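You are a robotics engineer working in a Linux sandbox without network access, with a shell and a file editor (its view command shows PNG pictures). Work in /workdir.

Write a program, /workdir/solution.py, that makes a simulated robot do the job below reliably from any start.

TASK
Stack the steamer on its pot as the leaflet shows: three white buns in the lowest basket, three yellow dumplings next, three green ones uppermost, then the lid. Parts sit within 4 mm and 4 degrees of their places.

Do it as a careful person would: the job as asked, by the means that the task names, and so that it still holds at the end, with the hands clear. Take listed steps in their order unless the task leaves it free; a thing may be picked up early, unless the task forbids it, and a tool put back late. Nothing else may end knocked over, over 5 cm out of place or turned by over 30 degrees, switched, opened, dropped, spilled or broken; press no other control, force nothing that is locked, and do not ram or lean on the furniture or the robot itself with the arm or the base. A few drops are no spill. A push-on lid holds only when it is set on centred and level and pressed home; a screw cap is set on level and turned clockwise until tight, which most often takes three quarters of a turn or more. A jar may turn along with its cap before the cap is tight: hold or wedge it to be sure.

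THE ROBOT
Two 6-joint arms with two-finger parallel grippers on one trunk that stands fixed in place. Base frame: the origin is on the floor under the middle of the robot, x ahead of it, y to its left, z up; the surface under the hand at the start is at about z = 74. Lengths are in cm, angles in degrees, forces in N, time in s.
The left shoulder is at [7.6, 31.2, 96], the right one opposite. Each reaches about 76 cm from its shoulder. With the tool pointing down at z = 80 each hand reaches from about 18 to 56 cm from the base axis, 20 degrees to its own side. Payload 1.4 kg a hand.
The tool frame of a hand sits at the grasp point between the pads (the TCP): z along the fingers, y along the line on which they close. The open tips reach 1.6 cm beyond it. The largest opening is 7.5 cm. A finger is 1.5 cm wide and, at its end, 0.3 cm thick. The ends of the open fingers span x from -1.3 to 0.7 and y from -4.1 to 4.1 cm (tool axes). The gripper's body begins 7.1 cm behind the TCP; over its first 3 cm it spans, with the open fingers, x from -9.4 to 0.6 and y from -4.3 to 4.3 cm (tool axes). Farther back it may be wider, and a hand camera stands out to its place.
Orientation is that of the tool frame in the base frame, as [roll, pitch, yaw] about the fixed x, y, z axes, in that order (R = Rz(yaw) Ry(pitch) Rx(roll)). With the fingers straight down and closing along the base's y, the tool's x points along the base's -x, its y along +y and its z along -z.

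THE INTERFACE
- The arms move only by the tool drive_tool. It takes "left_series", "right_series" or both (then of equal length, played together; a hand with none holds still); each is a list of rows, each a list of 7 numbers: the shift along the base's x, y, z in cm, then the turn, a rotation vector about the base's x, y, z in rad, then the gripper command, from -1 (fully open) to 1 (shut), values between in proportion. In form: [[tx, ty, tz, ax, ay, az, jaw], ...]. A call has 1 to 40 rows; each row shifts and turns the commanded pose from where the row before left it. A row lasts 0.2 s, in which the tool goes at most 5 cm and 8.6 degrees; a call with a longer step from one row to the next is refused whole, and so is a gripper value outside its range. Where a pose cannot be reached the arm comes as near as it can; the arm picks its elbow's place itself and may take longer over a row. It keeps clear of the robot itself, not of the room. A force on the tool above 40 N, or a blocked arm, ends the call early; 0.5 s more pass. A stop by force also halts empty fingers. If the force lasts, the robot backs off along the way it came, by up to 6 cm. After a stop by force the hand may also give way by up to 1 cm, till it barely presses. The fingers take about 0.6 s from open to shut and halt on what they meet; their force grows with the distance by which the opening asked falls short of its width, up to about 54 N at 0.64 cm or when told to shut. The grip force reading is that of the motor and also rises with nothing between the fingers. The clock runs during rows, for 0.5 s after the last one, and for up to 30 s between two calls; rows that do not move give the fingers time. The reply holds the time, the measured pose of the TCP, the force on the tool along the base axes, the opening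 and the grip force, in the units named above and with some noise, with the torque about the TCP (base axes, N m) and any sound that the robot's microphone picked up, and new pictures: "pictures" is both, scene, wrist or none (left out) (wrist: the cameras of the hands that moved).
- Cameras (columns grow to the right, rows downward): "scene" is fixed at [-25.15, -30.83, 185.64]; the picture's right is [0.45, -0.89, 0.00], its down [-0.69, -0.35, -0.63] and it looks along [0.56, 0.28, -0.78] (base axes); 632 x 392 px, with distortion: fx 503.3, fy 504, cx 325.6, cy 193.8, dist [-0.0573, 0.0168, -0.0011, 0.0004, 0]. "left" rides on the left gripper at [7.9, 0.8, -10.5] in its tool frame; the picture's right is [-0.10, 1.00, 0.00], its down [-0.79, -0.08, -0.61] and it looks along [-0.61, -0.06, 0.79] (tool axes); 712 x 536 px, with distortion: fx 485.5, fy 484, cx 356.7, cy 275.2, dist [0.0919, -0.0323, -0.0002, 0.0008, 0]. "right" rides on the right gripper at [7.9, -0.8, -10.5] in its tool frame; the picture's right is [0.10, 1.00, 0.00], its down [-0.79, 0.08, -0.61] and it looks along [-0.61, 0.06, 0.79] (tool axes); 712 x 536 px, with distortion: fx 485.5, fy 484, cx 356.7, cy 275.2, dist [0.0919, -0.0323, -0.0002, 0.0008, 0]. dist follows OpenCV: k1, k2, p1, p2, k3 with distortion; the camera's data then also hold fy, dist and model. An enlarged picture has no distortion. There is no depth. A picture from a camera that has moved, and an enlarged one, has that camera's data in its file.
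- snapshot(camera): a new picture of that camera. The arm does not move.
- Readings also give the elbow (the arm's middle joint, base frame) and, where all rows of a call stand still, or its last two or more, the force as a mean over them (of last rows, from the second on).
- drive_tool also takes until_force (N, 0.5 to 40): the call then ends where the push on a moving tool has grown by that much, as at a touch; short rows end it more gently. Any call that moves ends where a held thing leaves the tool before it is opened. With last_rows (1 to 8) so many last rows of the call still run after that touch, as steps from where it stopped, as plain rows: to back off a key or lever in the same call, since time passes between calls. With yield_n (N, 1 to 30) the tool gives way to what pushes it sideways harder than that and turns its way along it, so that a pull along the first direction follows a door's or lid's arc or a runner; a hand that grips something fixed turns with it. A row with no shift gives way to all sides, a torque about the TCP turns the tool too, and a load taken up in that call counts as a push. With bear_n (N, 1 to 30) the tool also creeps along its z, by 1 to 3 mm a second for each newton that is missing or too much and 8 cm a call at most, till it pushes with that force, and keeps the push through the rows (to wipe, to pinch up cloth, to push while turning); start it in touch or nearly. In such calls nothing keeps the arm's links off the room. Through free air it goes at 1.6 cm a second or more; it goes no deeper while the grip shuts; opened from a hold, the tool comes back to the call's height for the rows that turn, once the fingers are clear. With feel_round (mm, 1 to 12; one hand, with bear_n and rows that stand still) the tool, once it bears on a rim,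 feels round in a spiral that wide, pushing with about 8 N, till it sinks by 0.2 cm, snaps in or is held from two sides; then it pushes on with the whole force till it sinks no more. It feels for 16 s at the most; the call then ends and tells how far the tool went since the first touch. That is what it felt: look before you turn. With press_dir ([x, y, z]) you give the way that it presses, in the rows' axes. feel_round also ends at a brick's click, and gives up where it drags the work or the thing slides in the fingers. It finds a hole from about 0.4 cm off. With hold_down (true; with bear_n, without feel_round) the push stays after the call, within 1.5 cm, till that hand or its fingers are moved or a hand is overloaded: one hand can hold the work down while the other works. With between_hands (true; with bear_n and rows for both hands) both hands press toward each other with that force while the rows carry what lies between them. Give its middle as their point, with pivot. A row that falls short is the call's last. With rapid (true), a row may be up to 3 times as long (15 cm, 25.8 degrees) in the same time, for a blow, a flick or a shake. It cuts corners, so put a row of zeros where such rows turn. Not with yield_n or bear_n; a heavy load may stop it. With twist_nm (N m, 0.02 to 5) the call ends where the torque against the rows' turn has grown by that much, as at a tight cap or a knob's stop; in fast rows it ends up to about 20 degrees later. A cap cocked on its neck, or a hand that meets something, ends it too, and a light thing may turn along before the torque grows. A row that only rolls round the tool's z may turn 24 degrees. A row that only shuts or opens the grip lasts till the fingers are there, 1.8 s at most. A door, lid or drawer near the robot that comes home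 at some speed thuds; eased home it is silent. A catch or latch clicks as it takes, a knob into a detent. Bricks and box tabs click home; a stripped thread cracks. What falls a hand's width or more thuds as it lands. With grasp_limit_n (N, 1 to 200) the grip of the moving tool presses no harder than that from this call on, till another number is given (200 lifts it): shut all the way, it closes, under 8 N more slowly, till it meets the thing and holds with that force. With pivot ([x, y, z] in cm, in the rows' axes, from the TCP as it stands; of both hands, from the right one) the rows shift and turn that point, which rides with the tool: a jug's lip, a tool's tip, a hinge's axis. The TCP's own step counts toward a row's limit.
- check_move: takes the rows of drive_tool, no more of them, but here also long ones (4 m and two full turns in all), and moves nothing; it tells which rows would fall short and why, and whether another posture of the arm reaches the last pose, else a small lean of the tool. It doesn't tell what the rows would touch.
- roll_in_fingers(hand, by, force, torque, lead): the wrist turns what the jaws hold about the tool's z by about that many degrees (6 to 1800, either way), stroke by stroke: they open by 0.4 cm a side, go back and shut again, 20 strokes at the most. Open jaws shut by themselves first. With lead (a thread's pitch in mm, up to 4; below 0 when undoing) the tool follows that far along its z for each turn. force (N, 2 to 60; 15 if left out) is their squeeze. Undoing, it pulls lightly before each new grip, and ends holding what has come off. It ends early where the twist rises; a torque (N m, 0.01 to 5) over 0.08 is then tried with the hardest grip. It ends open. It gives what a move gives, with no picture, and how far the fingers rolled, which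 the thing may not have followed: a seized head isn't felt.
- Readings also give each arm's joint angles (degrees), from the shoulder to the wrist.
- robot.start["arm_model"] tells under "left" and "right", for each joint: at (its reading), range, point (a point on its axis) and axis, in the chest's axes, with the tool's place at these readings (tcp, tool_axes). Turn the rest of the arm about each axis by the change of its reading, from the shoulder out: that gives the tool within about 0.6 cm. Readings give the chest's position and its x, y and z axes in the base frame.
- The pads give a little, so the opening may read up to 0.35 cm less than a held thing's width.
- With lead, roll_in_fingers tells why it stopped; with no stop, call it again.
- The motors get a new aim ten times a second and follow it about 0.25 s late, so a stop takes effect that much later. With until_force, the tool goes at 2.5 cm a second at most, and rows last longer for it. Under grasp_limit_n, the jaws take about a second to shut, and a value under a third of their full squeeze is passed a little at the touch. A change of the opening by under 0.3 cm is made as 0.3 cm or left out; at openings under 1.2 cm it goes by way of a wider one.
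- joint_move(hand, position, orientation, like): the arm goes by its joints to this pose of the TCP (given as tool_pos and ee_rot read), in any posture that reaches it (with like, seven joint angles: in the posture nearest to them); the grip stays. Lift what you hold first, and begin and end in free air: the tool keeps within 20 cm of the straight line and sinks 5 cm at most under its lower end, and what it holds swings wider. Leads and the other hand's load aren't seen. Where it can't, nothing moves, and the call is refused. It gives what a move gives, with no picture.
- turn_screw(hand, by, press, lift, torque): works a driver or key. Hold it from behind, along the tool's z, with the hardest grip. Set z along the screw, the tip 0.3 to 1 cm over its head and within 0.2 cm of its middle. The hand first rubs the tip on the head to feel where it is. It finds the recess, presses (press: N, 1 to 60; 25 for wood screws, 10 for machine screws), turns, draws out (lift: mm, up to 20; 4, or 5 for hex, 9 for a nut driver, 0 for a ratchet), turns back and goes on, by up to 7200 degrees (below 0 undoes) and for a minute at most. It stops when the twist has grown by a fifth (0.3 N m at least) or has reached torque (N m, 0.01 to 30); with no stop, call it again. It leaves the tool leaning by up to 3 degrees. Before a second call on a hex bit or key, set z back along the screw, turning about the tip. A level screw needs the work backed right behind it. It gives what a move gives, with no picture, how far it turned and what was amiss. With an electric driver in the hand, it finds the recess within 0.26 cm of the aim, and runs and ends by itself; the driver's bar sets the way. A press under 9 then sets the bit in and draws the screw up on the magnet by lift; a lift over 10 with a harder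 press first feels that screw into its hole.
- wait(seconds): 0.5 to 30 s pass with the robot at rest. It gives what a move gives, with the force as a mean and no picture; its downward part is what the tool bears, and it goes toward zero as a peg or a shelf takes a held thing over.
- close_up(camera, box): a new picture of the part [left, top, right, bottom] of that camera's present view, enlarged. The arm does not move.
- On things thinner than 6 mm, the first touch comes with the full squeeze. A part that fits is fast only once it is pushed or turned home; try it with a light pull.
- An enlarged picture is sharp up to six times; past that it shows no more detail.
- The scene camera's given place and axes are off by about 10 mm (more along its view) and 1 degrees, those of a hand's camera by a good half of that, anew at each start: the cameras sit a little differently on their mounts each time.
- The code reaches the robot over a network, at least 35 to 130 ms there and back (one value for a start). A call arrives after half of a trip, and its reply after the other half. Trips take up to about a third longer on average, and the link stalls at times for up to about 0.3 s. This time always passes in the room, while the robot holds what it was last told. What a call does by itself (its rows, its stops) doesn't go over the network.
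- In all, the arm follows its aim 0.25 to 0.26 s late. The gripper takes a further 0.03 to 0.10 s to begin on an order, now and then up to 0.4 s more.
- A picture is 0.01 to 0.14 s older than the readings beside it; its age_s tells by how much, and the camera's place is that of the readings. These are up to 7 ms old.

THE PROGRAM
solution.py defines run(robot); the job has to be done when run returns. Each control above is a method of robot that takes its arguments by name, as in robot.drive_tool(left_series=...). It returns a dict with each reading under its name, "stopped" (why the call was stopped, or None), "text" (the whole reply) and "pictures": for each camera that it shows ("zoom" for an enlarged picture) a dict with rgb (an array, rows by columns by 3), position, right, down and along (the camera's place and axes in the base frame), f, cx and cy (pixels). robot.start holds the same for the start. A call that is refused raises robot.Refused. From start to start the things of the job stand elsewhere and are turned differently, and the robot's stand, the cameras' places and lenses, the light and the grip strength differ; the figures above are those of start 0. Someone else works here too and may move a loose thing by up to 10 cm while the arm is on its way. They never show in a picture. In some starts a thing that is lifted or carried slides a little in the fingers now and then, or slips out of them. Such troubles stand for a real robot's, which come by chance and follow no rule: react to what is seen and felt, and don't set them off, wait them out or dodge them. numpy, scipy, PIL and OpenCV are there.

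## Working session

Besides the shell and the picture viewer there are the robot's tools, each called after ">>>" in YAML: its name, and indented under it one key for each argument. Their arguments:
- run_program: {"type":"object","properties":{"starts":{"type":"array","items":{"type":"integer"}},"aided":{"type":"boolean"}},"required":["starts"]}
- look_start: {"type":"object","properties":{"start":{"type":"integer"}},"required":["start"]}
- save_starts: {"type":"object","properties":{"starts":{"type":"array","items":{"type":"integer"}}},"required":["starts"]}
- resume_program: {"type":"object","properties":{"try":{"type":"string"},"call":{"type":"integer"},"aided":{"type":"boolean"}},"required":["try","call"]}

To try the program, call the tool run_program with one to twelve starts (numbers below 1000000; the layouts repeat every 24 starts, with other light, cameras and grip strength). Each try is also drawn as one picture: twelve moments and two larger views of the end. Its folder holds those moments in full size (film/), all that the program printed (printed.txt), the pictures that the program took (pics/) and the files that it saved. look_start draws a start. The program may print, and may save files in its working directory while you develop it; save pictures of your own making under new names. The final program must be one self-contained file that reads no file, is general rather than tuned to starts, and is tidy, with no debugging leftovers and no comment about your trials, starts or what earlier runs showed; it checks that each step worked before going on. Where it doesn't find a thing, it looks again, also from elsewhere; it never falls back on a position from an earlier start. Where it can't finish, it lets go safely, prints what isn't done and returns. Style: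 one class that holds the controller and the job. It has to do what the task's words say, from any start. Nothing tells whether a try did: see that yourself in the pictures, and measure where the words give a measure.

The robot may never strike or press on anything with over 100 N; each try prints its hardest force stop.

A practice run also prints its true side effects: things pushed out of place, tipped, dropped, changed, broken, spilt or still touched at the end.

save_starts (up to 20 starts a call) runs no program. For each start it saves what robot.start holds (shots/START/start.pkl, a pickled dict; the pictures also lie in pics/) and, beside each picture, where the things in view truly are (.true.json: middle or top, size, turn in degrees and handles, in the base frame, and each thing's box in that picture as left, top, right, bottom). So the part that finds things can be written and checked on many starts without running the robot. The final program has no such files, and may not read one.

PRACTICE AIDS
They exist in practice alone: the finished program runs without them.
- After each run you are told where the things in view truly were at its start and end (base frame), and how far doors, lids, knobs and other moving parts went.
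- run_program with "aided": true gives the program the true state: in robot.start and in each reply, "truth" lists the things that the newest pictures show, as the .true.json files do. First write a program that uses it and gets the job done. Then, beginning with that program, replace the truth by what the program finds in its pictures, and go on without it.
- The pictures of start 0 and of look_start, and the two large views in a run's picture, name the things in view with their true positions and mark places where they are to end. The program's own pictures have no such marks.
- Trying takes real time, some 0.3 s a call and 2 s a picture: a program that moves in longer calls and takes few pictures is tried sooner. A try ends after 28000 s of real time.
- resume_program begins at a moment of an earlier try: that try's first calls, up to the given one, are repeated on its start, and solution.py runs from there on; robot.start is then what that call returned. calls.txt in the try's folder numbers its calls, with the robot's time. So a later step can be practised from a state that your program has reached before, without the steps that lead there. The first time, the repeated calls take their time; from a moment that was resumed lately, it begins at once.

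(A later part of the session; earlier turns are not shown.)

```bash
cd /workdir; cat src/f_job.py
```

```text
    # ------------------------------------------------------------ surveying
    def survey(self):
        """Look over the table from both sides, learn the arms' errors and find all parts."""
        views = []
        for hand in HANDS:
            self.drive(hand, [inverse(hand, tool_pose(*PARKED[hand]))[0]], 4.0)
        for hand in HANDS:
            for pose in SURVEY[hand]:
                self.drive(hand, [inverse(hand, tool_pose(*pose))[0]], 4.0)
                views.append(self.look(hand))
            self.drive(hand, [inverse(hand, tool_pose(*PARKED[hand]))[0]], 4.0)
        self.take_stock(views)
        self.take_pot(views if self.of_kind("pot") else self.seek("pot"))
        self.recover()
        self.find_board()
        self.homes = [(thing.kind, self.place(thing)) for thing in self.things if thing.kind != "pot"]

    def take_stock(self, views):
        now = self.posture
        for hand in HANDS:
            self.learn_fingertips([view for view in views if view.hand == hand])
        self.rough_in(views)
        self.covariance *= 3
        for hand in HANDS:
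            self.learn_fingertips([view for view in views if view.hand == hand])
        for view in views:
            self.enter(view)
        for kind, count in PARTS.items():
            self.discover(kind, views, count)
        for view in views:
            self.study(view)
        self.assume(now)

    def take_pot(self, views):
        """Make the pot that these views show the base of the stack. The leaflet stands behind it."""
        self.base.thing, now = self.of_kind("pot")[0], self.posture
        self.handles = self.read_handles(views, self.base.thing)
        if self.leaflet is None:
            self.leaflet = frame(self.place(self.base.thing), self.handles * UP) @ frame((0, -LEAFLET_BEHIND, 0))
        before = apply(inv(self.leaflet), [self.place(self.base.thing)])[0, 1]
        self.leaflet = self.leaflet @ frame((0, min(before - SHAPES["pot"].radius, 0), 0))
        self.assume(now)

    def of_kind(self, kind):
        return [thing for thing in self.things if thing.kind == kind]

    def lose(self, thing):
        """Strike off a thing that is not where it was thought to be."""
        self.last_places[thing.kind] = self.place(thing)
        self.things.remove(thing)
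        for slot in (self.base, *self.slots):
            if slot.thing is thing:
                slot.thing = None

    def seek(self, kind):
        """Look for a missing part: round the place where it was, then all over the table. Returns the views."""
        targets = [(np.array([x, y, TABLE]), np.inf) for x, y in SEARCH_PLACES]
        if kind in self.last_places:
            place = self.last_places.pop(kind)
            below = [self.place(t)[2] for t in self.things if norm((self.place(t) - place)[:2]) < WALL]
            targets[:0] = [(np.array([*place[:2], max(below, default=TABLE) + 2]), 16)] * 3
        views = []
        for target, reach in targets:
            last = views[-1].hand if views else None
            hand = min(HANDS, key=lambda name: norm(target - shoulder(name)) + 15 * (name == last))
            try:
                self.travel(hand, self.viewpoint(hand, target, 60, unlike=[view.pose[:3, 3] for view in views]))
            except Setback as setback:
                print(setback)
                continue
            views.append(self.look(hand))
            now = self.posture
            found = len(views) > 1 and self.discover(kind, views, PARTS[kind] - len(self.of_kind(kind)), target, reach)
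            for view in views if found else ():
                self.study(view)
            self.assume(now)
            if found:
                return views
        raise Setback(f"a {kind} is not to be found")

    # ------------------------------------------------------------ the leaflet
    def lay_out(self):
        """The leaflet's steps, each a list of slots to fill."""
        def slot(kind, below, offset=(0, 0, 0)):
            lift = 5.8 if kind in LAYERS else FOOT + 3.0
            self.slots.append(Record(kind=kind, below=below, offset=offset, lift=lift, thing=None, tries=0))
            return self.slots[-1]

        steps, below = [], self.base
        for kind in LAYERS:
            below = slot("basket", below)
            steps += [[below], [slot(kind, below, RING * level(angle)) for angle in (-90, 30, 150)]]
        return steps + [[slot("lid", below)]]

    def slot_places(self, slot):
        """Where a slot's part belongs, as told by the part below it and as told by the pot."""
        below = slot.below.thing
        middle = self.place(below) + (FLOOR if slot.kind in LAYERS else SHAPES[below.kind].height - FOOT) * UP
        turn = wrap(self.slat_bearing(below) - self.handles, 180) if below.kind == "basket" else 0
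        bases = frame([middle, (*self.place(self.base.thing)[:2], middle[2])], np.outer(self.handles + np.r_[turn, 0], UP))
        return apply(bases, [slot.offset])[:, 0]

    def slot_pose(self, slot):
        """The pose to aim at: between the two places, as far as the play of a seat allows."""
        near, far = self.slot_places(slot)
        play = np.inf if slot.kind in LAYERS else 0.12
        return frame(near + unit(far - near) * min(0.5 * norm(far - near), play), self.handles * UP)

    def misfit(self, slot):
        """How far a slot's part is off: sideways, in height, in tilt and in the turn of its slats."""
        pose = self.pose(slot.thing)
        off = pose[:3, 3] - self.slot_places(slot)
        turn = wrap(self.slat_bearing(slot.thing) - self.handles, 180) if slot.kind == "basket" else 0
        return np.array([norm(off[:, :2], axis=1).max(), abs(off[0, 2]), np.degrees(norm(pose[:2, 2])), abs(turn)])

    def is_right(self, slot):
        """Whether a placed part is to stay. The limits widen with each new try."""
        limits = np.array(SOFT_LIMITS if slot.kind in LAYERS else LIMITS)
        return (self.misfit(slot) < limits * (0.9 + 0.1 * slot.tries)).all()

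    def seat(self, slot):
        """Learn from a basket's being seated: it is level, at a known height over the part below."""
        def seating(state):
            return (inv(self.pose(slot.below.thing, state)) @ self.pose(slot.thing, state))[..., 2, [0, 1, 3]]

        if slot.kind == "basket":
            height = SHAPES[slot.below.kind].height - FOOT
            self.correct(seating, np.array([0, 0, height]), np.diag([0.003, 0.003, 0.02]) ** 2)

    # ------------------------------------------------------------ picking and placing
    def lift_for(self, thing):
        """How far above its grip the hand must be to clear a thing, and the basket that it may lie in."""
        within = any(norm((self.place(thing) - self.place(basket))[:2]) < WALL for basket in self.of_kind("basket"))
        return 5.8 if within and thing.kind in LAYERS else LIFT

    def confirm(self, hand, thing):
        """Look whether a thing and its loose neighbours are still where they were."""
        self.look(hand)
        for other in self.things:
            loose = other is thing or not (self.is_placed(other) or self.riders(other))
            if loose and other.misses and norm(self.place(other) - self.place(thing)) < 15:
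                self.lose(other)
                raise Setback(f"a {other.kind} is no longer where it was")

    def inspect(self, thing, hands):
        """Measure how a thing lies in the hand, where it may have slid."""
        self.loosen(thing, CARRIED)
        seen = [thing in self.look(hand).seen for hand in hands]
        if thing.misses and not any(seen):
            raise Setback(f"the {thing.kind} is not seen in the {thing.hand} hand")

    def pick(self, thing, plan):
        hand, lift, hold = plan.hand, self.lift_for(thing), HOLDS[thing.kind]

        def goal(height):
            return self.over(hand, self.pose(thing) @ plan.grip, height)

        self.open(hand, plan.opening)
        self.travel(hand, self.reach(hand, goal(lift)))
        thing.misses = 0
        self.confirm(hand, thing)
        self.settle(hand, goal(lift), ROUGH, tries=3)
        self.arms[hand].retreat = lift
        self.slide(hand, goal(0.9))
        self.confirm(hand, thing)
        self.settle(hand, goal(0), GRASPING, hovering=True)
        self.settle(hand, goal(0), GRASPING)
        if norm(step(self.tool(hand), goal(0))[:3]) > 0.6:
            raise Setback(f"the {hand} hand does not get to the {thing.kind}")
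        width = self.close(hand, thing.kind)
        print("closed", thing.kind, width, step(self.tool(hand), goal(0)).round(2))  # DEV
        if not hold.widths[0] < width < hold.widths[1]:
            self.open(hand, plan.opening)
            self.loosen(thing, NUDGED)
            raise Setback(f"the fingers missed the {thing.kind}")
        self.take_up(thing, plan)
        if thing.kind in LAYERS:
            self.look(hand)
        held = self.own_pose(thing)
        self.withdraw(hand)
        if self.posture[hand].opening < width - 0.25:
            self.inspect(thing, (hand,))
            if norm(step(held, self.own_pose(thing))[:3]) > 1:
                raise Setback(f"the {thing.kind} hangs too loosely in the {hand} hand")

    def take_up(self, thing, plan):
        """Hand a thing over to the fingers, which have drawn it to their middle."""
        arm = self.arms[plan.hand]
        for slot in self.slots:
            if slot.thing is thing:
                slot.thing = None
        held = inv(self.tool(plan.hand)) @ self.pose(thing) @ plan.tipping
        held[1, 3] -= (held @ inv(plan.tipping) @ plan.grip)[1, 3]
        self.reset(thing, held, SLID if thing.kind == "basket" else (0.08, 0.05, 0.08, 2, 2), plan.hand)
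        thing.slats_doubt += 4 ** 2
        arm.load = thing
        if thing.kind in LAYERS:
            depth = np.r_[0.06 * (inv(held) @ self.mount(plan.hand))[:3, 3], 0, 0, 0]
            self.forget(arm.errors["illusion"], np.diag(ARM_ERRORS["illusion"][1]) ** 2 + np.outer(depth, depth))

    def put(self, thing, slot, post):
        """Carry the held thing to its slot and let go there, while the other hand watches from its post."""
        hand, observer = thing.hand, OTHER[thing.hand]

        def goal(height):
            return self.over(hand, self.slot_pose(slot) @ setting @ inv(self.own_pose(thing)), height)

        def settle(height, tolerance, **options):
            return self.settle(hand, goal(height), tolerance, self.own_pose(thing)[:3, 3], **options)

        def sunk():
            return self.sunk(hand, goal(0), self.own_pose(thing)[:3, 3])

        def lower():
            for _ in range(3):
                if sunk()[1] > self.posture[hand].joints[1] + 0.3:
                    self.drive(hand, [sunk()], 0.3)

        def inspect(*hands):
            self.inspect(thing, hands)
            if slot.below.thing.misses and not self.riders(slot.below.thing):
                self.look(observer)
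            if slot.below.thing.misses > 1:
                raise Setback(f"the {slot.below.kind} is no longer where it was")

        setting = self.plan_setting(thing, slot)
        for _ in range(3):
            self.travel(hand, self.reach(hand, goal(slot.lift + 0.5)))
            post = self.stand_by(observer, slot, goal(0), post)
            inspect(hand, observer)
            setting = self.plan_setting(thing, slot)
            if norm(step(self.tool(hand), goal(slot.lift))) < 10:
                break
        settle(slot.lift, ROUGH)
        self.arms[hand].retreat = slot.lift
        if thing.kind in LAYERS:
            self.slide(hand, goal(1.0))
            settle(0, AIMING, hovering=True)
            gap = self.clearance(hand, sunk()[None], HOLDS[thing.kind].loose)[0]
            setting[2, 3] = min(setting[2, 3] + np.clip(RIM_GAP - gap, 0, DROPS[1]), DROPS[-1])
            print("   gap %.2f drop %.2f" % (gap, setting[2, 3]))  # DEV
            settle(0, AIMING, hovering=True, tries=3)
            lower()
            settle(0, SETTING, tries=3)
        else:
            for _ in range(4):
                self.slide(hand, goal(FOOT + 0.8))
                inspect(observer)
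                setting = self.plan_setting(thing, slot)
                settle(0, SEATING, hovering=True)
                lower()
                self.inspect(thing, (observer,))
                error = step(self.slot_pose(slot), self.pose(thing))
                turn = wrap(self.slat_bearing(thing) - self.handles, 180) if thing.kind == "basket" else 0
                print("seated?", error.round(2), round(turn, 1))  # DEV
                if error[2] < 0.45 and norm(error[:2]) < 0.2 and abs(turn) < 1.5:
                    break
        self.release(hand, self.slot_pose(slot)[2, 3], slot)

    def release(self, hand, height, slot=None):
        """Let go of what a hand holds, which then rests at a height, and draw the hand away."""
        thing = self.arms[hand].load
        self.hand_over(thing, height, slot)
        joints = self.solve(hand, np.array([self.tool(hand), *self.way_out(hand)]))[0]
        openings = HOLDS[thing.kind].loose + np.array([0.8, 0.4, 0])
        gaps = np.array([self.clearance(hand, joints, opening, thing).min() for opening in openings])
        self.open(hand, openings[np.argmax(gaps > min(gaps[-1] - 0.03, 0.45))])
        print("   release", self.robot.n, gaps.round(2), self.posture[hand].opening)  # DEV
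        self.withdraw(hand)

    def hand_over(self, thing, height, slot):
        self.leave(thing, height, (0.15, 0.15, 0.03, 0.5, 0.5) if thing.kind in LAYERS else (0.2, 0.2, 0.25, 2, 2))
        thing.slats_doubt += 2 ** 2
        if slot:
            slot.thing = thing
            slot.tries += 1
            self.loosen(slot.below.thing, (0.04, 0.04, 0, 0, 0))

    def way_out(self, hand):
        """Poses by which empty fingers leave a thing: back along their length, then up."""
        back = self.tool(hand) @ frame((0, 0, -1.5))
        return self.over(hand, back, 1.2), self.over(hand, back, self.arms[hand].retreat)

    def withdraw(self, hand):
        """Take the hand up out of what it is in."""
        arm = self.arms[hand]
        if arm.retreat:
            poses = [self.over(hand, self.tool(hand), arm.retreat)] if arm.load else self.way_out(hand)
            arm.retreat = 0
            self.slide(hand, *poses)

    def watch(self, hand, post):
        """Bring a hand's camera to a post, with the fingers out of its view."""
        if abs(self.posture[hand].joints - post).max() > 5:
            self.travel(hand, post)
        if self.arms[hand].jaw > -1:
            self.open(hand, FULL_OPENING)

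    def stand_by(self, observer, slot, end, post=None):
        """Watch a slot from a post that is clear of the other hand, which lets go there in the pose end."""
        hand = OTHER[observer]
        busy = [self.solve(hand, self.over(hand, end, height))[0] for height in (0, slot.lift + 0.5)]
        if post is None or self.clearance(observer, post[None], FULL_OPENING, other=busy)[0] < 1.5:
            target = self.place(slot.below.thing) + 7 * UP
            post = self.viewpoint(observer, target, 22 if slot.kind in LAYERS else 50, busy)
        self.watch(observer, post)
        return post

    def put_aside(self, hand):
        """Set what a hand holds down on a free place where such a part has stood."""
        thing = self.arms[hand].load
        homes = [place for kind, place in self.homes if (kind in LAYERS) == (thing.kind in LAYERS) and all(
            norm((self.place(other) - place)[:2]) > 0.97 * (SHAPES[other.kind].radius + SHAPES[thing.kind].radius)
            for other in self.things if other is not thing)]
        places = frame(np.reshape(homes, (-1, 1, 3)), np.outer(np.arange(0, 360, 10), UP)).reshape(-1, 4, 4)
        poses = frame(0.25 * UP) @ places @ inv(self.own_pose(thing))
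        merits = self.rate(hand, poses, HOLDS[thing.kind].loose, LIFT)
        merits -= 0.02 * norm(places[:, :3, 3] - self.place(thing), axis=1)
        if not np.isfinite(merits).any():
            raise Setback(f"there is no place to set the {thing.kind} down")
        best = merits.argmax()
        self.travel(hand, self.reach(hand, self.over(hand, poses[best], LIFT)))
        self.arms[hand].retreat = LIFT
        self.slide(hand, self.over(hand, poses[best], 0.8))
        self.settle(hand, poses[best], SETTING)
        self.release(hand, places[best, 2, 3])
        self.loosen(thing, NUDGED)

    # ------------------------------------------------------------ the job
    def choose(self, slot):
        """The part for a slot, and the plan for it. One that has strayed into the basket comes first."""
        free = [slot.thing] if slot.thing else [t for t in self.of_kind(slot.kind) if not self.is_placed(t)]
        strays = [thing for thing in free if norm((self.place(thing) - self.place(self.base.thing))[:2]) < WALL]
        options = []
        for thing in sorted(strays or free, key=lambda t: -self.place(t)[1]):
            plan = self.plan(thing, slot)
            options.append((plan.merit, thing, plan))
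            print("plan", thing.kind, self.place(thing).round(1), plan.hand, round(plan.merit, 2), round(plan.opening, 1),  # DEV
                  "tilt", np.degrees(np.arccos(-plan.end[2, 2])).round(), "incline", np.degrees(np.arcsin(plan.end[2, 1])).round(), "lean", norm(step(np.eye(4), plan.tipping)[3:]).round(),  # DEV
                  "heads", bearing((self.pose(thing) @ plan.grip)[:3, 2]).round(), bearing(plan.end[:3, 2]).round())  # DEV
            if plan.merit > 0.8:
                break
        merit, thing, plan = max(options, key=lambda option: option[0])
        if not np.isfinite(merit):
            raise Setback(f"no hold was found for a {slot.kind}")
        return thing, plan

    def fill(self, slot):
        self.recover()
        thing, plan = self.choose(slot)
        post = self.stand_by(OTHER[plan.hand], slot, plan.end)
        self.pick(thing, plan)
        self.put(thing, slot, post)

    def review(self, slots):
        """Look at the parts of a step with both cameras, until each has been seen twice."""
        things = [slot.thing for slot in slots]
        target = np.mean([self.place(thing) for thing in things], 0) + 3 * UP
        hands = sorted(HANDS, key=lambda hand: norm(self.tool(hand)[:3, 3] - target))
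        views = []
        for hand in hands * 2:
            with suppress(Setback):
                steepness = 70 if slots[0].kind in LAYERS else 55
                self.watch(hand, self.viewpoint(hand, target, steepness, unlike=[view.pose[:3, 3] for view in views]))
                views.append(self.look(hand))
                for thing in things:
                    if thing.misses and not any(thing in view.seen for view in views):
                        self.loosen(thing, SLID)
                        self.study(views[-1])
            sightings = [sum(thing in view.seen for view in views) for thing in things]
            if min(sightings) >= 2:
                break
        for slot in slots: print("reviewed", slot.kind, self.misfit(slot).round(2), sightings)  # DEV
        for thing, count in zip(things, sightings):
            if not count:
                if thing.misses:
                    self.lose(thing)
                raise Setback(f"the {thing.kind} is not seen at its place")

    def free_hands(self):
        for hand in HANDS:
            self.withdraw(hand)
            if self.arms[hand].load:
                self.put_aside(hand)

    def recover(self):
        """Get ready for a pick: the hands are free, and all parts are known."""
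        self.free_hands()
        for thing in list(self.things):
            if thing.misses > 1 and not self.is_placed(thing) and not self.riders(thing):
                self.lose(thing)
        for kind, count in PARTS.items():
            while len(self.of_kind(kind)) < count:
                views = self.seek(kind)
                if kind == "pot":
                    self.take_pot(views)

    def complete(self, slots):
        """Do one step of the leaflet, and mend it until it is right."""
        for _ in range(8 + 2 * len(slots)):
            try:
                for slot in slots:
                    if not slot.thing:
                        self.fill(slot)
                self.free_hands()
                self.review(slots)
                wrong = [slot for slot in slots if not self.is_right(slot)]
                if not wrong:
                    self.seat(slots[0])
                    return
                for slot in wrong:
                    self.fill(slot)
            except Setback as setback:
                print(setback)
        raise Setback(f"the step with the {slots[0].kind} did not succeed")

    def run(self):
        steps = self.lay_out()
        try:
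            self.survey()
            for slots in steps:
                self.complete(slots)
        except (Setback, self.robot.Refused) as trouble:
            print("Stopped:", trouble)
        try:
            self.free_hands()
            for hand in HANDS:
                self.travel(hand, inverse(hand, tool_pose(*PARKED[hand]))[0])
        except (Setback, self.robot.Refused) as trouble:
            print("The hands are not parked:", trouble)
        undone = [slot.kind for slot in self.slots if not slot.thing or (self.misfit(slot) > TASK_LIMITS).any()]
        print("Not in place: " + ", ".join(undone) if undone else "The steamer is stacked.")


def run(robot):
    Steamer(robot).run()
```

```bash
cd /workdir; cat src/b_est.py
```

```text
class Steamer:
    """The controller and the job."""

    def __init__(self, robot):
        self.robot = robot
        self.random = np.random.default_rng(0)
        self.things, self.slots, self.homes, self.last_places = [], [], [], {}
        self.board = self.leaflet = self.handles = None
        self.base = Record(kind="pot", thing=None)
        self.state = np.concatenate([usual for _ in HANDS for usual, _ in ARM_ERRORS.values()]).astype(float)
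        self.covariance = np.diag(np.concatenate([spread for _ in HANDS for _, spread in ARM_ERRORS.values()]) ** 2)
        self.arms, self.posture = {}, {}
        for i, hand in enumerate(HANDS):
            joints = self.read_joints(robot.start, hand)
            first = 6 * len(ARM_ERRORS) * i
            self.arms[hand] = Record(
                aim=joints.copy(), jaw=-1.0, extra_lag=np.zeros((2, 6)), load=None, retreat=0,
                mount=inv(self.read_pose(robot.start, hand)) @ self.read_camera(robot.start["pictures"][hand]),
                errors={name: slice(first + 6 * k, first + 6 * k + 6) for k, name in enumerate(ARM_ERRORS)})
            self.posture[hand] = Record(joints=joints, slack=np.zeros(6), opening=FULL_OPENING)

    # ------------------------------------------------------------ readings
    @staticmethod
    def read_pose(reply, hand):
        turn = Rotation.from_euler("xyz", reply[hand + "_ee_rot"], degrees=True).as_rotvec(degrees=True)
        return frame(reply[hand + "_tool_pos"], turn)

    @staticmethod
    def read_camera(picture):
        axes = np.array([picture["right"], picture["down"], picture["along"]], float).T
        return frame(picture["position"], Rotation.from_matrix(axes).as_rotvec(degrees=True))

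    def read_joints(self, reply, hand):
        """The joint readings, sharpened by the tool's place, which is read more finely."""
        joints = np.array(reply[hand + "_joint angles"], float)[[0, 1, 3, 4, 5, 6]] - (0, 0, 0, 0, 90, 0)
        if hand == "left":
            joints *= (-1, 1, 1, 1, -1, -1)
        pose = forward(hand, joints)
        slopes = step(pose, forward(hand, joints + 0.01 * np.eye(6)))[:, :3] / 0.01
        miss = reply[hand + "_tool_pos"] - pose[:3, 3]
        return joints + slopes @ np.linalg.solve(slopes.T @ slopes + 0.02 * np.eye(3), miss)

    # ------------------------------------------------------------ the estimate
    def assume(self, posture):
        """Take the arms to be in this posture; the part of their error that is local fades."""
        for hand in HANDS:
            keep = np.exp(-norm(posture[hand].joints - self.posture[hand].joints) / 20)
            wobble = self.arms[hand].errors["wobble"]
            self.state[wobble] *= keep
            self.covariance[wobble] *= keep
            self.covariance[:, wobble] *= keep
            self.covariance[wobble, wobble] += (1 - keep ** 2) * np.diag(ARM_ERRORS["wobble"][1]) ** 2
        self.posture = dict(posture)

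    def tool(self, hand, state=None, joints=None):
        """Where the tool truly is at the present joint readings, or would be at others."""
        state = self.state if state is None else state
        joints = self.posture[hand].joints if joints is None else joints
        error = {name: state[..., part] for name, part in self.arms[hand].errors.items()}
        true = (joints + error["zero"] + error["play"] * self.posture[hand].slack
                + error["sag"] * weight_torques(hand, joints))
        stand = frame(shoulder(hand)) @ nudge(error["stand"]) @ frame(-shoulder(hand))
        return stand @ forward(hand, true) @ frame((0, 0, -12)) @ nudge(error["wobble"]) @ frame((0, 0, 12))

    def mount(self, hand, state=None):
        state = self.state if state is None else state
        return self.arms[hand].mount @ nudge(state[..., self.arms[hand].errors["mount"]])

    def camera(self, hand, state=None):
        return self.tool(hand, state) @ self.mount(hand, state)

    def own_pose(self, thing, state=None):
        """A thing's pose in the frame of the hand that holds it, else in the room."""
        five = (self.state if state is None else state)[..., thing.part]
        return thing.origin @ frame(five[..., :3], five[..., [3, 4, 4]] * (1, 1, 0))

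    def pose(self, thing, state=None):
        pose = self.own_pose(thing, state)
        return self.tool(thing.hand, state) @ pose if thing.hand else pose

    def place(self, thing):
        return self.pose(thing)[:3, 3]

    def add(self, kind, place, spread=STANDING):
        size = len(self.state)
        self.state, self.covariance = np.pad(self.state, (0, 5)), np.pad(self.covariance, (0, 5))
        thing = Record(part=slice(size, size + 5), kind=kind, hand=None, misses=0, slats=0.0, slats_doubt=np.inf)
        self.things.append(thing)
        self.reset(thing, frame(place), spread)
        return thing

    def reset(self, thing, pose, spread, hand=None):
        """Forget where a thing was, and expect it near this pose in the room or in a hand."""
        thing.origin, thing.hand = pose, hand
        self.forget(thing.part, np.diag(spread) ** 2)

    def forget(self, part, covariance):
        self.state[part] = self.covariance[part] = self.covariance[:, part] = 0
        self.covariance[part, part] = covariance

    def loosen(self, thing, spread):
        """Allow that a thing has moved, and with it what is stacked on it."""
        motion = np.zeros((len(self.state), 5))
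        motion[thing.part] = np.diag(spread)
        for rider in self.riders(thing):
            motion[rider.part][:3] = (inv(rider.origin) @ thing.origin)[:3, :3] @ motion[thing.part][:3]
        self.covariance = self.covariance + motion @ motion.T

    def riders(self, thing):
        """The placed parts that rest on a thing, directly or not."""
        direct = [slot.thing for slot in self.slots if slot.thing and slot.below.thing is thing]
        return direct + [rider for part in direct for rider in self.riders(part)]

    def is_placed(self, thing):
        return any(slot.thing is thing for slot in self.slots)

    def uncovered(self):
        """All things but those under a placed basket or lid."""
        covered = [slot.below for slot in self.slots if slot.thing and slot.kind not in LAYERS]
        covered += [slot for slot in self.slots if slot.kind in LAYERS and slot.below in covered]
        return [thing for thing in self.things if thing not in [slot.thing for slot in covered]]

    def leave(self, thing, height, spread):
        """Hand a held thing over to the room, level at a height. Its place keeps its tie to the arm's errors."""
        pose = self.pose(thing)
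        origin = frame((*pose[:2, 3], height), bearing(pose[:3, 0]) * UP)
        change = np.eye(len(self.state))
        change[thing.part] = 0
        change[thing.part][:2] = self.slopes(lambda state: (inv(origin) @ self.pose(thing, state))[..., :2, 3])[1]
        self.covariance = change @ self.covariance @ change.T
        self.state[thing.part] = 0
        thing.origin, thing.hand = origin, None
        self.loosen(thing, spread)

    def slopes(self, function):
        values = function(self.state + np.vstack([0 * self.state, 0.01 * np.eye(len(self.state))]))
        return values[0], (values[1:] - values[0]).T / 0.01

    def correct(self, predict, measured, noise):
        """An iterated Kalman update with a measurement of predict(state)."""
        before = self.state
        for _ in range(3):
            expected, slopes = self.slopes(predict)
            gain = np.linalg.solve(slopes @ self.covariance @ slopes.T + noise, slopes @ self.covariance).T
            self.state = before + gain @ (measured - expected + slopes @ (self.state - before))
        self.covariance = self.covariance - gain @ slopes @ self.covariance
        self.covariance = (self.covariance + self.covariance.T) / 2

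    # ------------------------------------------------------------ seeing
    def develop(self, hand, picture):
        rgb = np.asarray(picture["rgb"])
        soft = cv2.GaussianBlur(np.sqrt(rgb.astype(np.float32)), (0, 0), 0.8)
        fine, coarse, grain = edge_maps(soft)
        return Record(hand=hand, posture=dict(self.posture), soft=soft, fine=fine, coarse=coarse, grain=grain,
                      tints=tint_maps(rgb), distortion=picture["dist"], seen=[],
                      focal=np.array([picture["f"], picture["fy"]]), centre=np.array([picture["cx"], picture["cy"]]))

    def enter(self, view):
        """Go to the moment of a view, and mark the pixels that the robot itself does not cover."""
        self.assume(view.posture)
        view.pose = self.camera(view.hand)
        view.clear = np.zeros(view.soft.shape[:2], np.uint8)
        view.clear[6:-60, 6:-6] = 1
        for hand in HANDS:
            into_view = inv(view.pose) @ self.tool(hand)
            for side in (-1, 1):
                points = apply(into_view, finger(side, self.posture[hand].opening))
                if points[:, 2].min() > 2:
                    hull = cv2.convexHull(project(view, points).astype(np.int32))
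                    cv2.fillConvexPoly(view.clear, hull, 0)
                    cv2.polylines(view.clear, [hull], True, 0, 8)
        centres, radii = self.bulk(OTHER[view.hand], self.posture[OTHER[view.hand]].joints)
        centres = apply(inv(view.pose), centres)
        for centre, pixel, radius in zip(centres, project(view, centres), radii):
            if centre[2] > 4 and abs(pixel).max() < 2000:
                cv2.circle(view.clear, pixel.astype(int).tolist(), int(radius * view.focal[0] / centre[2]), 0, -1)

    def unhidden(self, view, points, skip=None):
        """Which of these points in the room no known thing hides."""
        shown = np.ones(len(points), bool)
        for thing in self.things:
            if thing is not skip:
                local = apply(inv(self.pose(thing)), np.vstack([points, view.pose[:3, 3]]))
                shown &= ~blocks(thing.kind, local[:-1], local[-1])
        return shown

    def visible(self, view, kind, pose, skip=None):
        """The part of an outline that no other part hides or borders on, for a pose in the camera's frame."""
        eye = inv(pose)[:3, 3]
        points, tangents = outline(kind, eye)
        nearest = 4 if skip and skip.hand else 9
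        in_room = apply(view.pose @ pose, points)
        keep = self.unhidden(view, in_room, skip) & (apply(pose, points)[:, 2] > nearest)
        if kind not in LAYERS:
            keep &= ~blocks(kind, points, eye)
            for other in self.things:
                if other is not skip and other.kind not in LAYERS:
                    keep &= distance(other.kind, apply(inv(self.pose(other)), in_room)) > 0.7
        return points[keep], tangents[keep]

    def hunt(self, view, pose, spread, points, tangents):
        """The change of pose, within its spread, that lays an outline best on the picture's edges."""
        best, factor = np.zeros(6), np.linalg.cholesky(spread)
        trials = self.random.normal(size=(40, 6)) @ factor.T
        blur = np.median(project(view, apply(pose @ nudge(trials), points)).std(0).max(1))
        count, width = int(np.clip(25 * blur ** 2, 200, 5000)), 1.5
        while blur * width > 1.5:
            trials = best + width * self.random.normal(size=(count, 6)) @ factor.T
            trials[count // 2] = best
            maps = view.coarse if blur * width > 6 else view.fine
            total, shown = edge_score(view, maps, pose @ nudge(trials), points, tangents)
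            oddness = (np.linalg.solve(factor, trials.T) ** 2).sum(0)
            best = trials[np.argmax(total / np.maximum(shown, 0.7 * shown[count // 2] + 1) - 0.003 * oddness)]
            count, width = 400, 0.55 * width
        return best

    def match(self, view, thing, least_support=0.55, most_oddness=40):
        """Fit a thing's outline to a view and learn from it. True if found, None if too little shows."""
        def apparent(state):
            illusion = pinched * state[..., self.arms[view.hand].errors["illusion"]]
            return inv(self.camera(view.hand, state)) @ self.pose(thing, state) @ nudge(illusion)

        def relative(state):
            return step(np.eye(4), inv(pose) @ apparent(state))

        if thing.kind == "basket" and thing.hand == view.hand:
            return None
        soft = thing.kind in LAYERS
        pinched = soft and thing.hand == view.hand
        view.pose = self.camera(view.hand)
        pose = apparent(self.state)
        points, tangents = self.visible(view, thing.kind, pose, thing)
        needed = 14 if pinched else 8 if soft and thing.hand else 18 if soft else 40
        if lookup(view.clear, project(view, apply(pose, points))).sum() < needed or pose[2, 3] > 60:
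            return None
        error = np.diag(SOFT_OUTLINE_ERROR if soft else OUTLINE_ERROR) ** 2
        size_error = inv(pose)[:3, 3] * (0.008 if pinched else 0.02 if soft else 0.002)
        error[:3, :3] += np.outer(size_error, size_error)
        slopes = self.slopes(relative)[1]
        spread = slopes @ self.covariance @ slopes.T + error
        spread[5], spread[:, 5], spread[5, 5] = 0, 0, 1e-4
        change = self.hunt(view, pose, spread, points, tangents)
        scale = max(1.0, 25 / pose[2, 3]) * (1.5 if soft else 1)
        for reach in (3.5, 2.5, 2, 2):
            points, tangents = self.visible(view, thing.kind, pose @ nudge(change), thing)
            pixels, normals = edge_pixels(view, pose @ nudge(change), points, tangents)
            keep = lookup(view.clear, pixels) > 0
            if keep.sum() < 0.7 * needed:
                return None
            points, pixels, normals = points[keep], pixels[keep], normals[keep]
            offsets, found = trace(view, pixels, normals, reach * scale)
            moved = project(view, apply(pose @ nudge(change + 0.01 * np.eye(6)), points))
            rows, more = ((moved - pixels) * normals).sum(2).T / 0.01, np.zeros(6)
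            for _ in range(4):
                misfit = offsets - rows @ more
                weights = found / (1 + (misfit / (0.3 * reach * scale)) ** 2) / (0.7 * scale) ** 2
                certainty = rows.T @ (rows * weights[:, None]) + 1e-4 * np.eye(6)
                pull = rows.T @ (weights * offsets)
                more = np.linalg.solve(certainty + inv(spread), pull - inv(spread) @ change)
            change = change + more
        support = np.mean(found & (abs(misfit) < 1.2 * scale))
        oddness = change @ inv(spread) @ change
        view.log = getattr(view, "log", []) + [(thing, support, oddness, len(points), pixels, found)]  # DEV
        if support < least_support or oddness > most_oddness:
            return False
        self.correct(relative, change - more + np.linalg.solve(certainty, pull), inv(certainty) + error)
        return True

    def study(self, view):
        """Match all known things to a view, the best known first. One that does not fit may have moved a little."""
        self.enter(view)
        view.seen = []
        doubt = np.diag(self.covariance)
        for thing in sorted(self.uncovered(), key=lambda t: (bool(t.hand), t.kind in LAYERS, doubt[t.part][:3].sum())):
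            found = self.match(view, thing, most_oddness=20)
            if found is False:
                before = self.covariance
                self.loosen(thing, SLID if thing.hand else SHIFTED if self.is_placed(thing) else NUDGED)
                if not view.seen:
                    wobble = self.arms[view.hand].errors["wobble"]
                    self.covariance[wobble, wobble] += np.diag(ARM_ERRORS["wobble"][1]) ** 2 * 9
                found = self.match(view, thing, least_support=0.7, most_oddness=20)
                if not found:
                    self.covariance = before
                    thing.misses += 1
            if found:
                thing.misses = 0
                view.seen.append(thing)
        for thing in view.seen:
            if thing.kind == "basket" and not self.riders(thing):
                self.read_slats(view, thing)
        return view

    def learn_fingertips(self, views):
        """The fingertips stay dark in all views of a camera; they tell how it sits on the hand."""
        view = views[0]
        mean = np.mean([v.soft.mean(2) for v in views], 0)
        opening = view.posture[view.hand].opening
        for side in (-1, 1):
            tip = np.array([FINGERTIP]) * (1, side, 1) + (0, side * opening / 2, 0)
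            column, row = project(view, apply(inv(self.mount(view.hand)), tip))[0].astype(int)
            top, left = max(row - 80, 0), max(column - 80, 0)
            window = mean[top:row + 120, left:column + 80]
            dark = window < (np.percentile(window, 8) + np.percentile(window[:60], 50)) / 2
            labels = cv2.connectedComponents(dark.astype(np.uint8))[1]
            rows, columns = np.nonzero(labels == np.bincount(labels[-1], labels[-1] > 0).argmax())
            if rows.min() > 0:
                pixel = (left + columns[rows < rows.min() + 3].mean(), top + rows.min())
                self.correct(lambda state: project(view, apply(inv(self.mount(view.hand, state)), tip))[..., 0, :],
                             np.array(pixel), 2.0 ** 2 * np.eye(2))

    def coloured_spots(self, view):
        """The green dumplings and the pink tops of the yellow ones: (kind, height, pixel, place)."""
        spots = []
        for kind, height, radius in (("green", 1.5, 1.85), ("shumai", 2.8, 1.2)):
            mask = cv2.morphologyEx(view.tints[SHAPES[kind].tint].astype(np.uint8), cv2.MORPH_CLOSE, np.ones((5, 5)))
            _, _, boxes, centres = cv2.connectedComponentsWithStats(mask)
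            for (left, top, width, tall, area), pixel in zip(boxes[1:], centres[1:]):
                ray = view.pose[:3, :3] @ np.r_[(pixel - view.centre) / view.focal, 1]
                depth = (BOARD_TOP + height - view.pose[2, 3]) / min(ray[2], -0.1)
                size = max(width, tall) * depth / view.focal[0] / 2
                whole = min(left, top) > 0 and view.clear[top:top + tall, left:left + width].mean() > 0.97
                if whole and area > 0.6 * width * tall and 0.7 < size / radius < 1.4 and depth < 55:
                    spots.append((kind, height, pixel, view.pose[:3, 3] + depth * ray - (0, 0, height)))
        return spots

    def rough_in(self, views):
        """Bring the arms' errors down to millimetres, with the coloured dumplings as landmarks."""
        for view in views:
            self.enter(view)
            spots = self.coloured_spots(view)
            pairs = [(i, thing, self.place(thing) - spot[3]) for i, spot in enumerate(spots)
                     for thing in self.things if thing.kind == spot[0]]
            shifts = np.array([shift for _, _, shift in pairs]).reshape(-1, 3)
            known = {}
            if len(pairs) and norm(shifts, axis=1).min() < 10:
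                agree = norm(shifts[:, None] - shifts, axis=2) < 2.5
                best = np.argmax(agree.sum(1) - norm(shifts, axis=1) / 5 - 9 * (norm(shifts, axis=1) > 10))
                known = {i: thing for (i, thing, _), same in zip(pairs, agree[best]) if same}
            for i in sorted(range(len(spots)), key=lambda i: i not in known):
                kind, height, pixel, place = spots[i]
                thing = known.get(i) or self.add(kind, place, (10, 10, 0.1, 0.1, 0.1))
                self.correct(lambda state: project(view, apply(
                    inv(self.camera(view.hand, state)) @ self.pose(thing, state), [(0, 0, height)]))[..., 0, :],
                    pixel, 2.5 ** 2 * np.eye(2))
        self.things = []

    def bulk(self, hand, joints):
        """Balls (centres, radii) that cover an arm's links, gripper body and camera."""
        lens = self.mount(hand)[:3]
        balls = [(-0.6, y, -8.5, 1.6) for y in (-4.5, -1.5, 1.5, 4.5)]
        balls += [(x, y, -8.5, 2.0) for x in (-4, -8) for y in (-4, 0, 4)]
        balls += [(-4.4, 0, z, 3.4) for z in (-11.5, -14.5, -17.5)]
        balls += [(*(lens[:, 3] - behind * lens[:, 2]), radius) for behind, radius in ((0.6, 1.2), (2.3, 1.8))]
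        balls += [(x, 0, -12.3, 0.9) for x in (0.5, 2.5, 4.5, 6.5)]
        balls = np.array(balls)
        frames = links(hand, joints + self.state[self.arms[hand].errors["zero"]])
        centres = [apply(self.tool(hand, joints=joints), balls[:, :3]),
                   apply(frames[1], [(0, 0, z) for z in (14, 20, UPPER_ARM)]),
                   apply(frames[2], [(-6, 0, z) for z in (0, 6, 12, 18, 24.5)]),
                   apply(frames[3], [(0, 0, 4), (-3.5, 0, 7.4), (-7, 0, 7.4)])]
        return np.concatenate(centres, -2), np.r_[balls[:, 3], [4.0] * 11]
```

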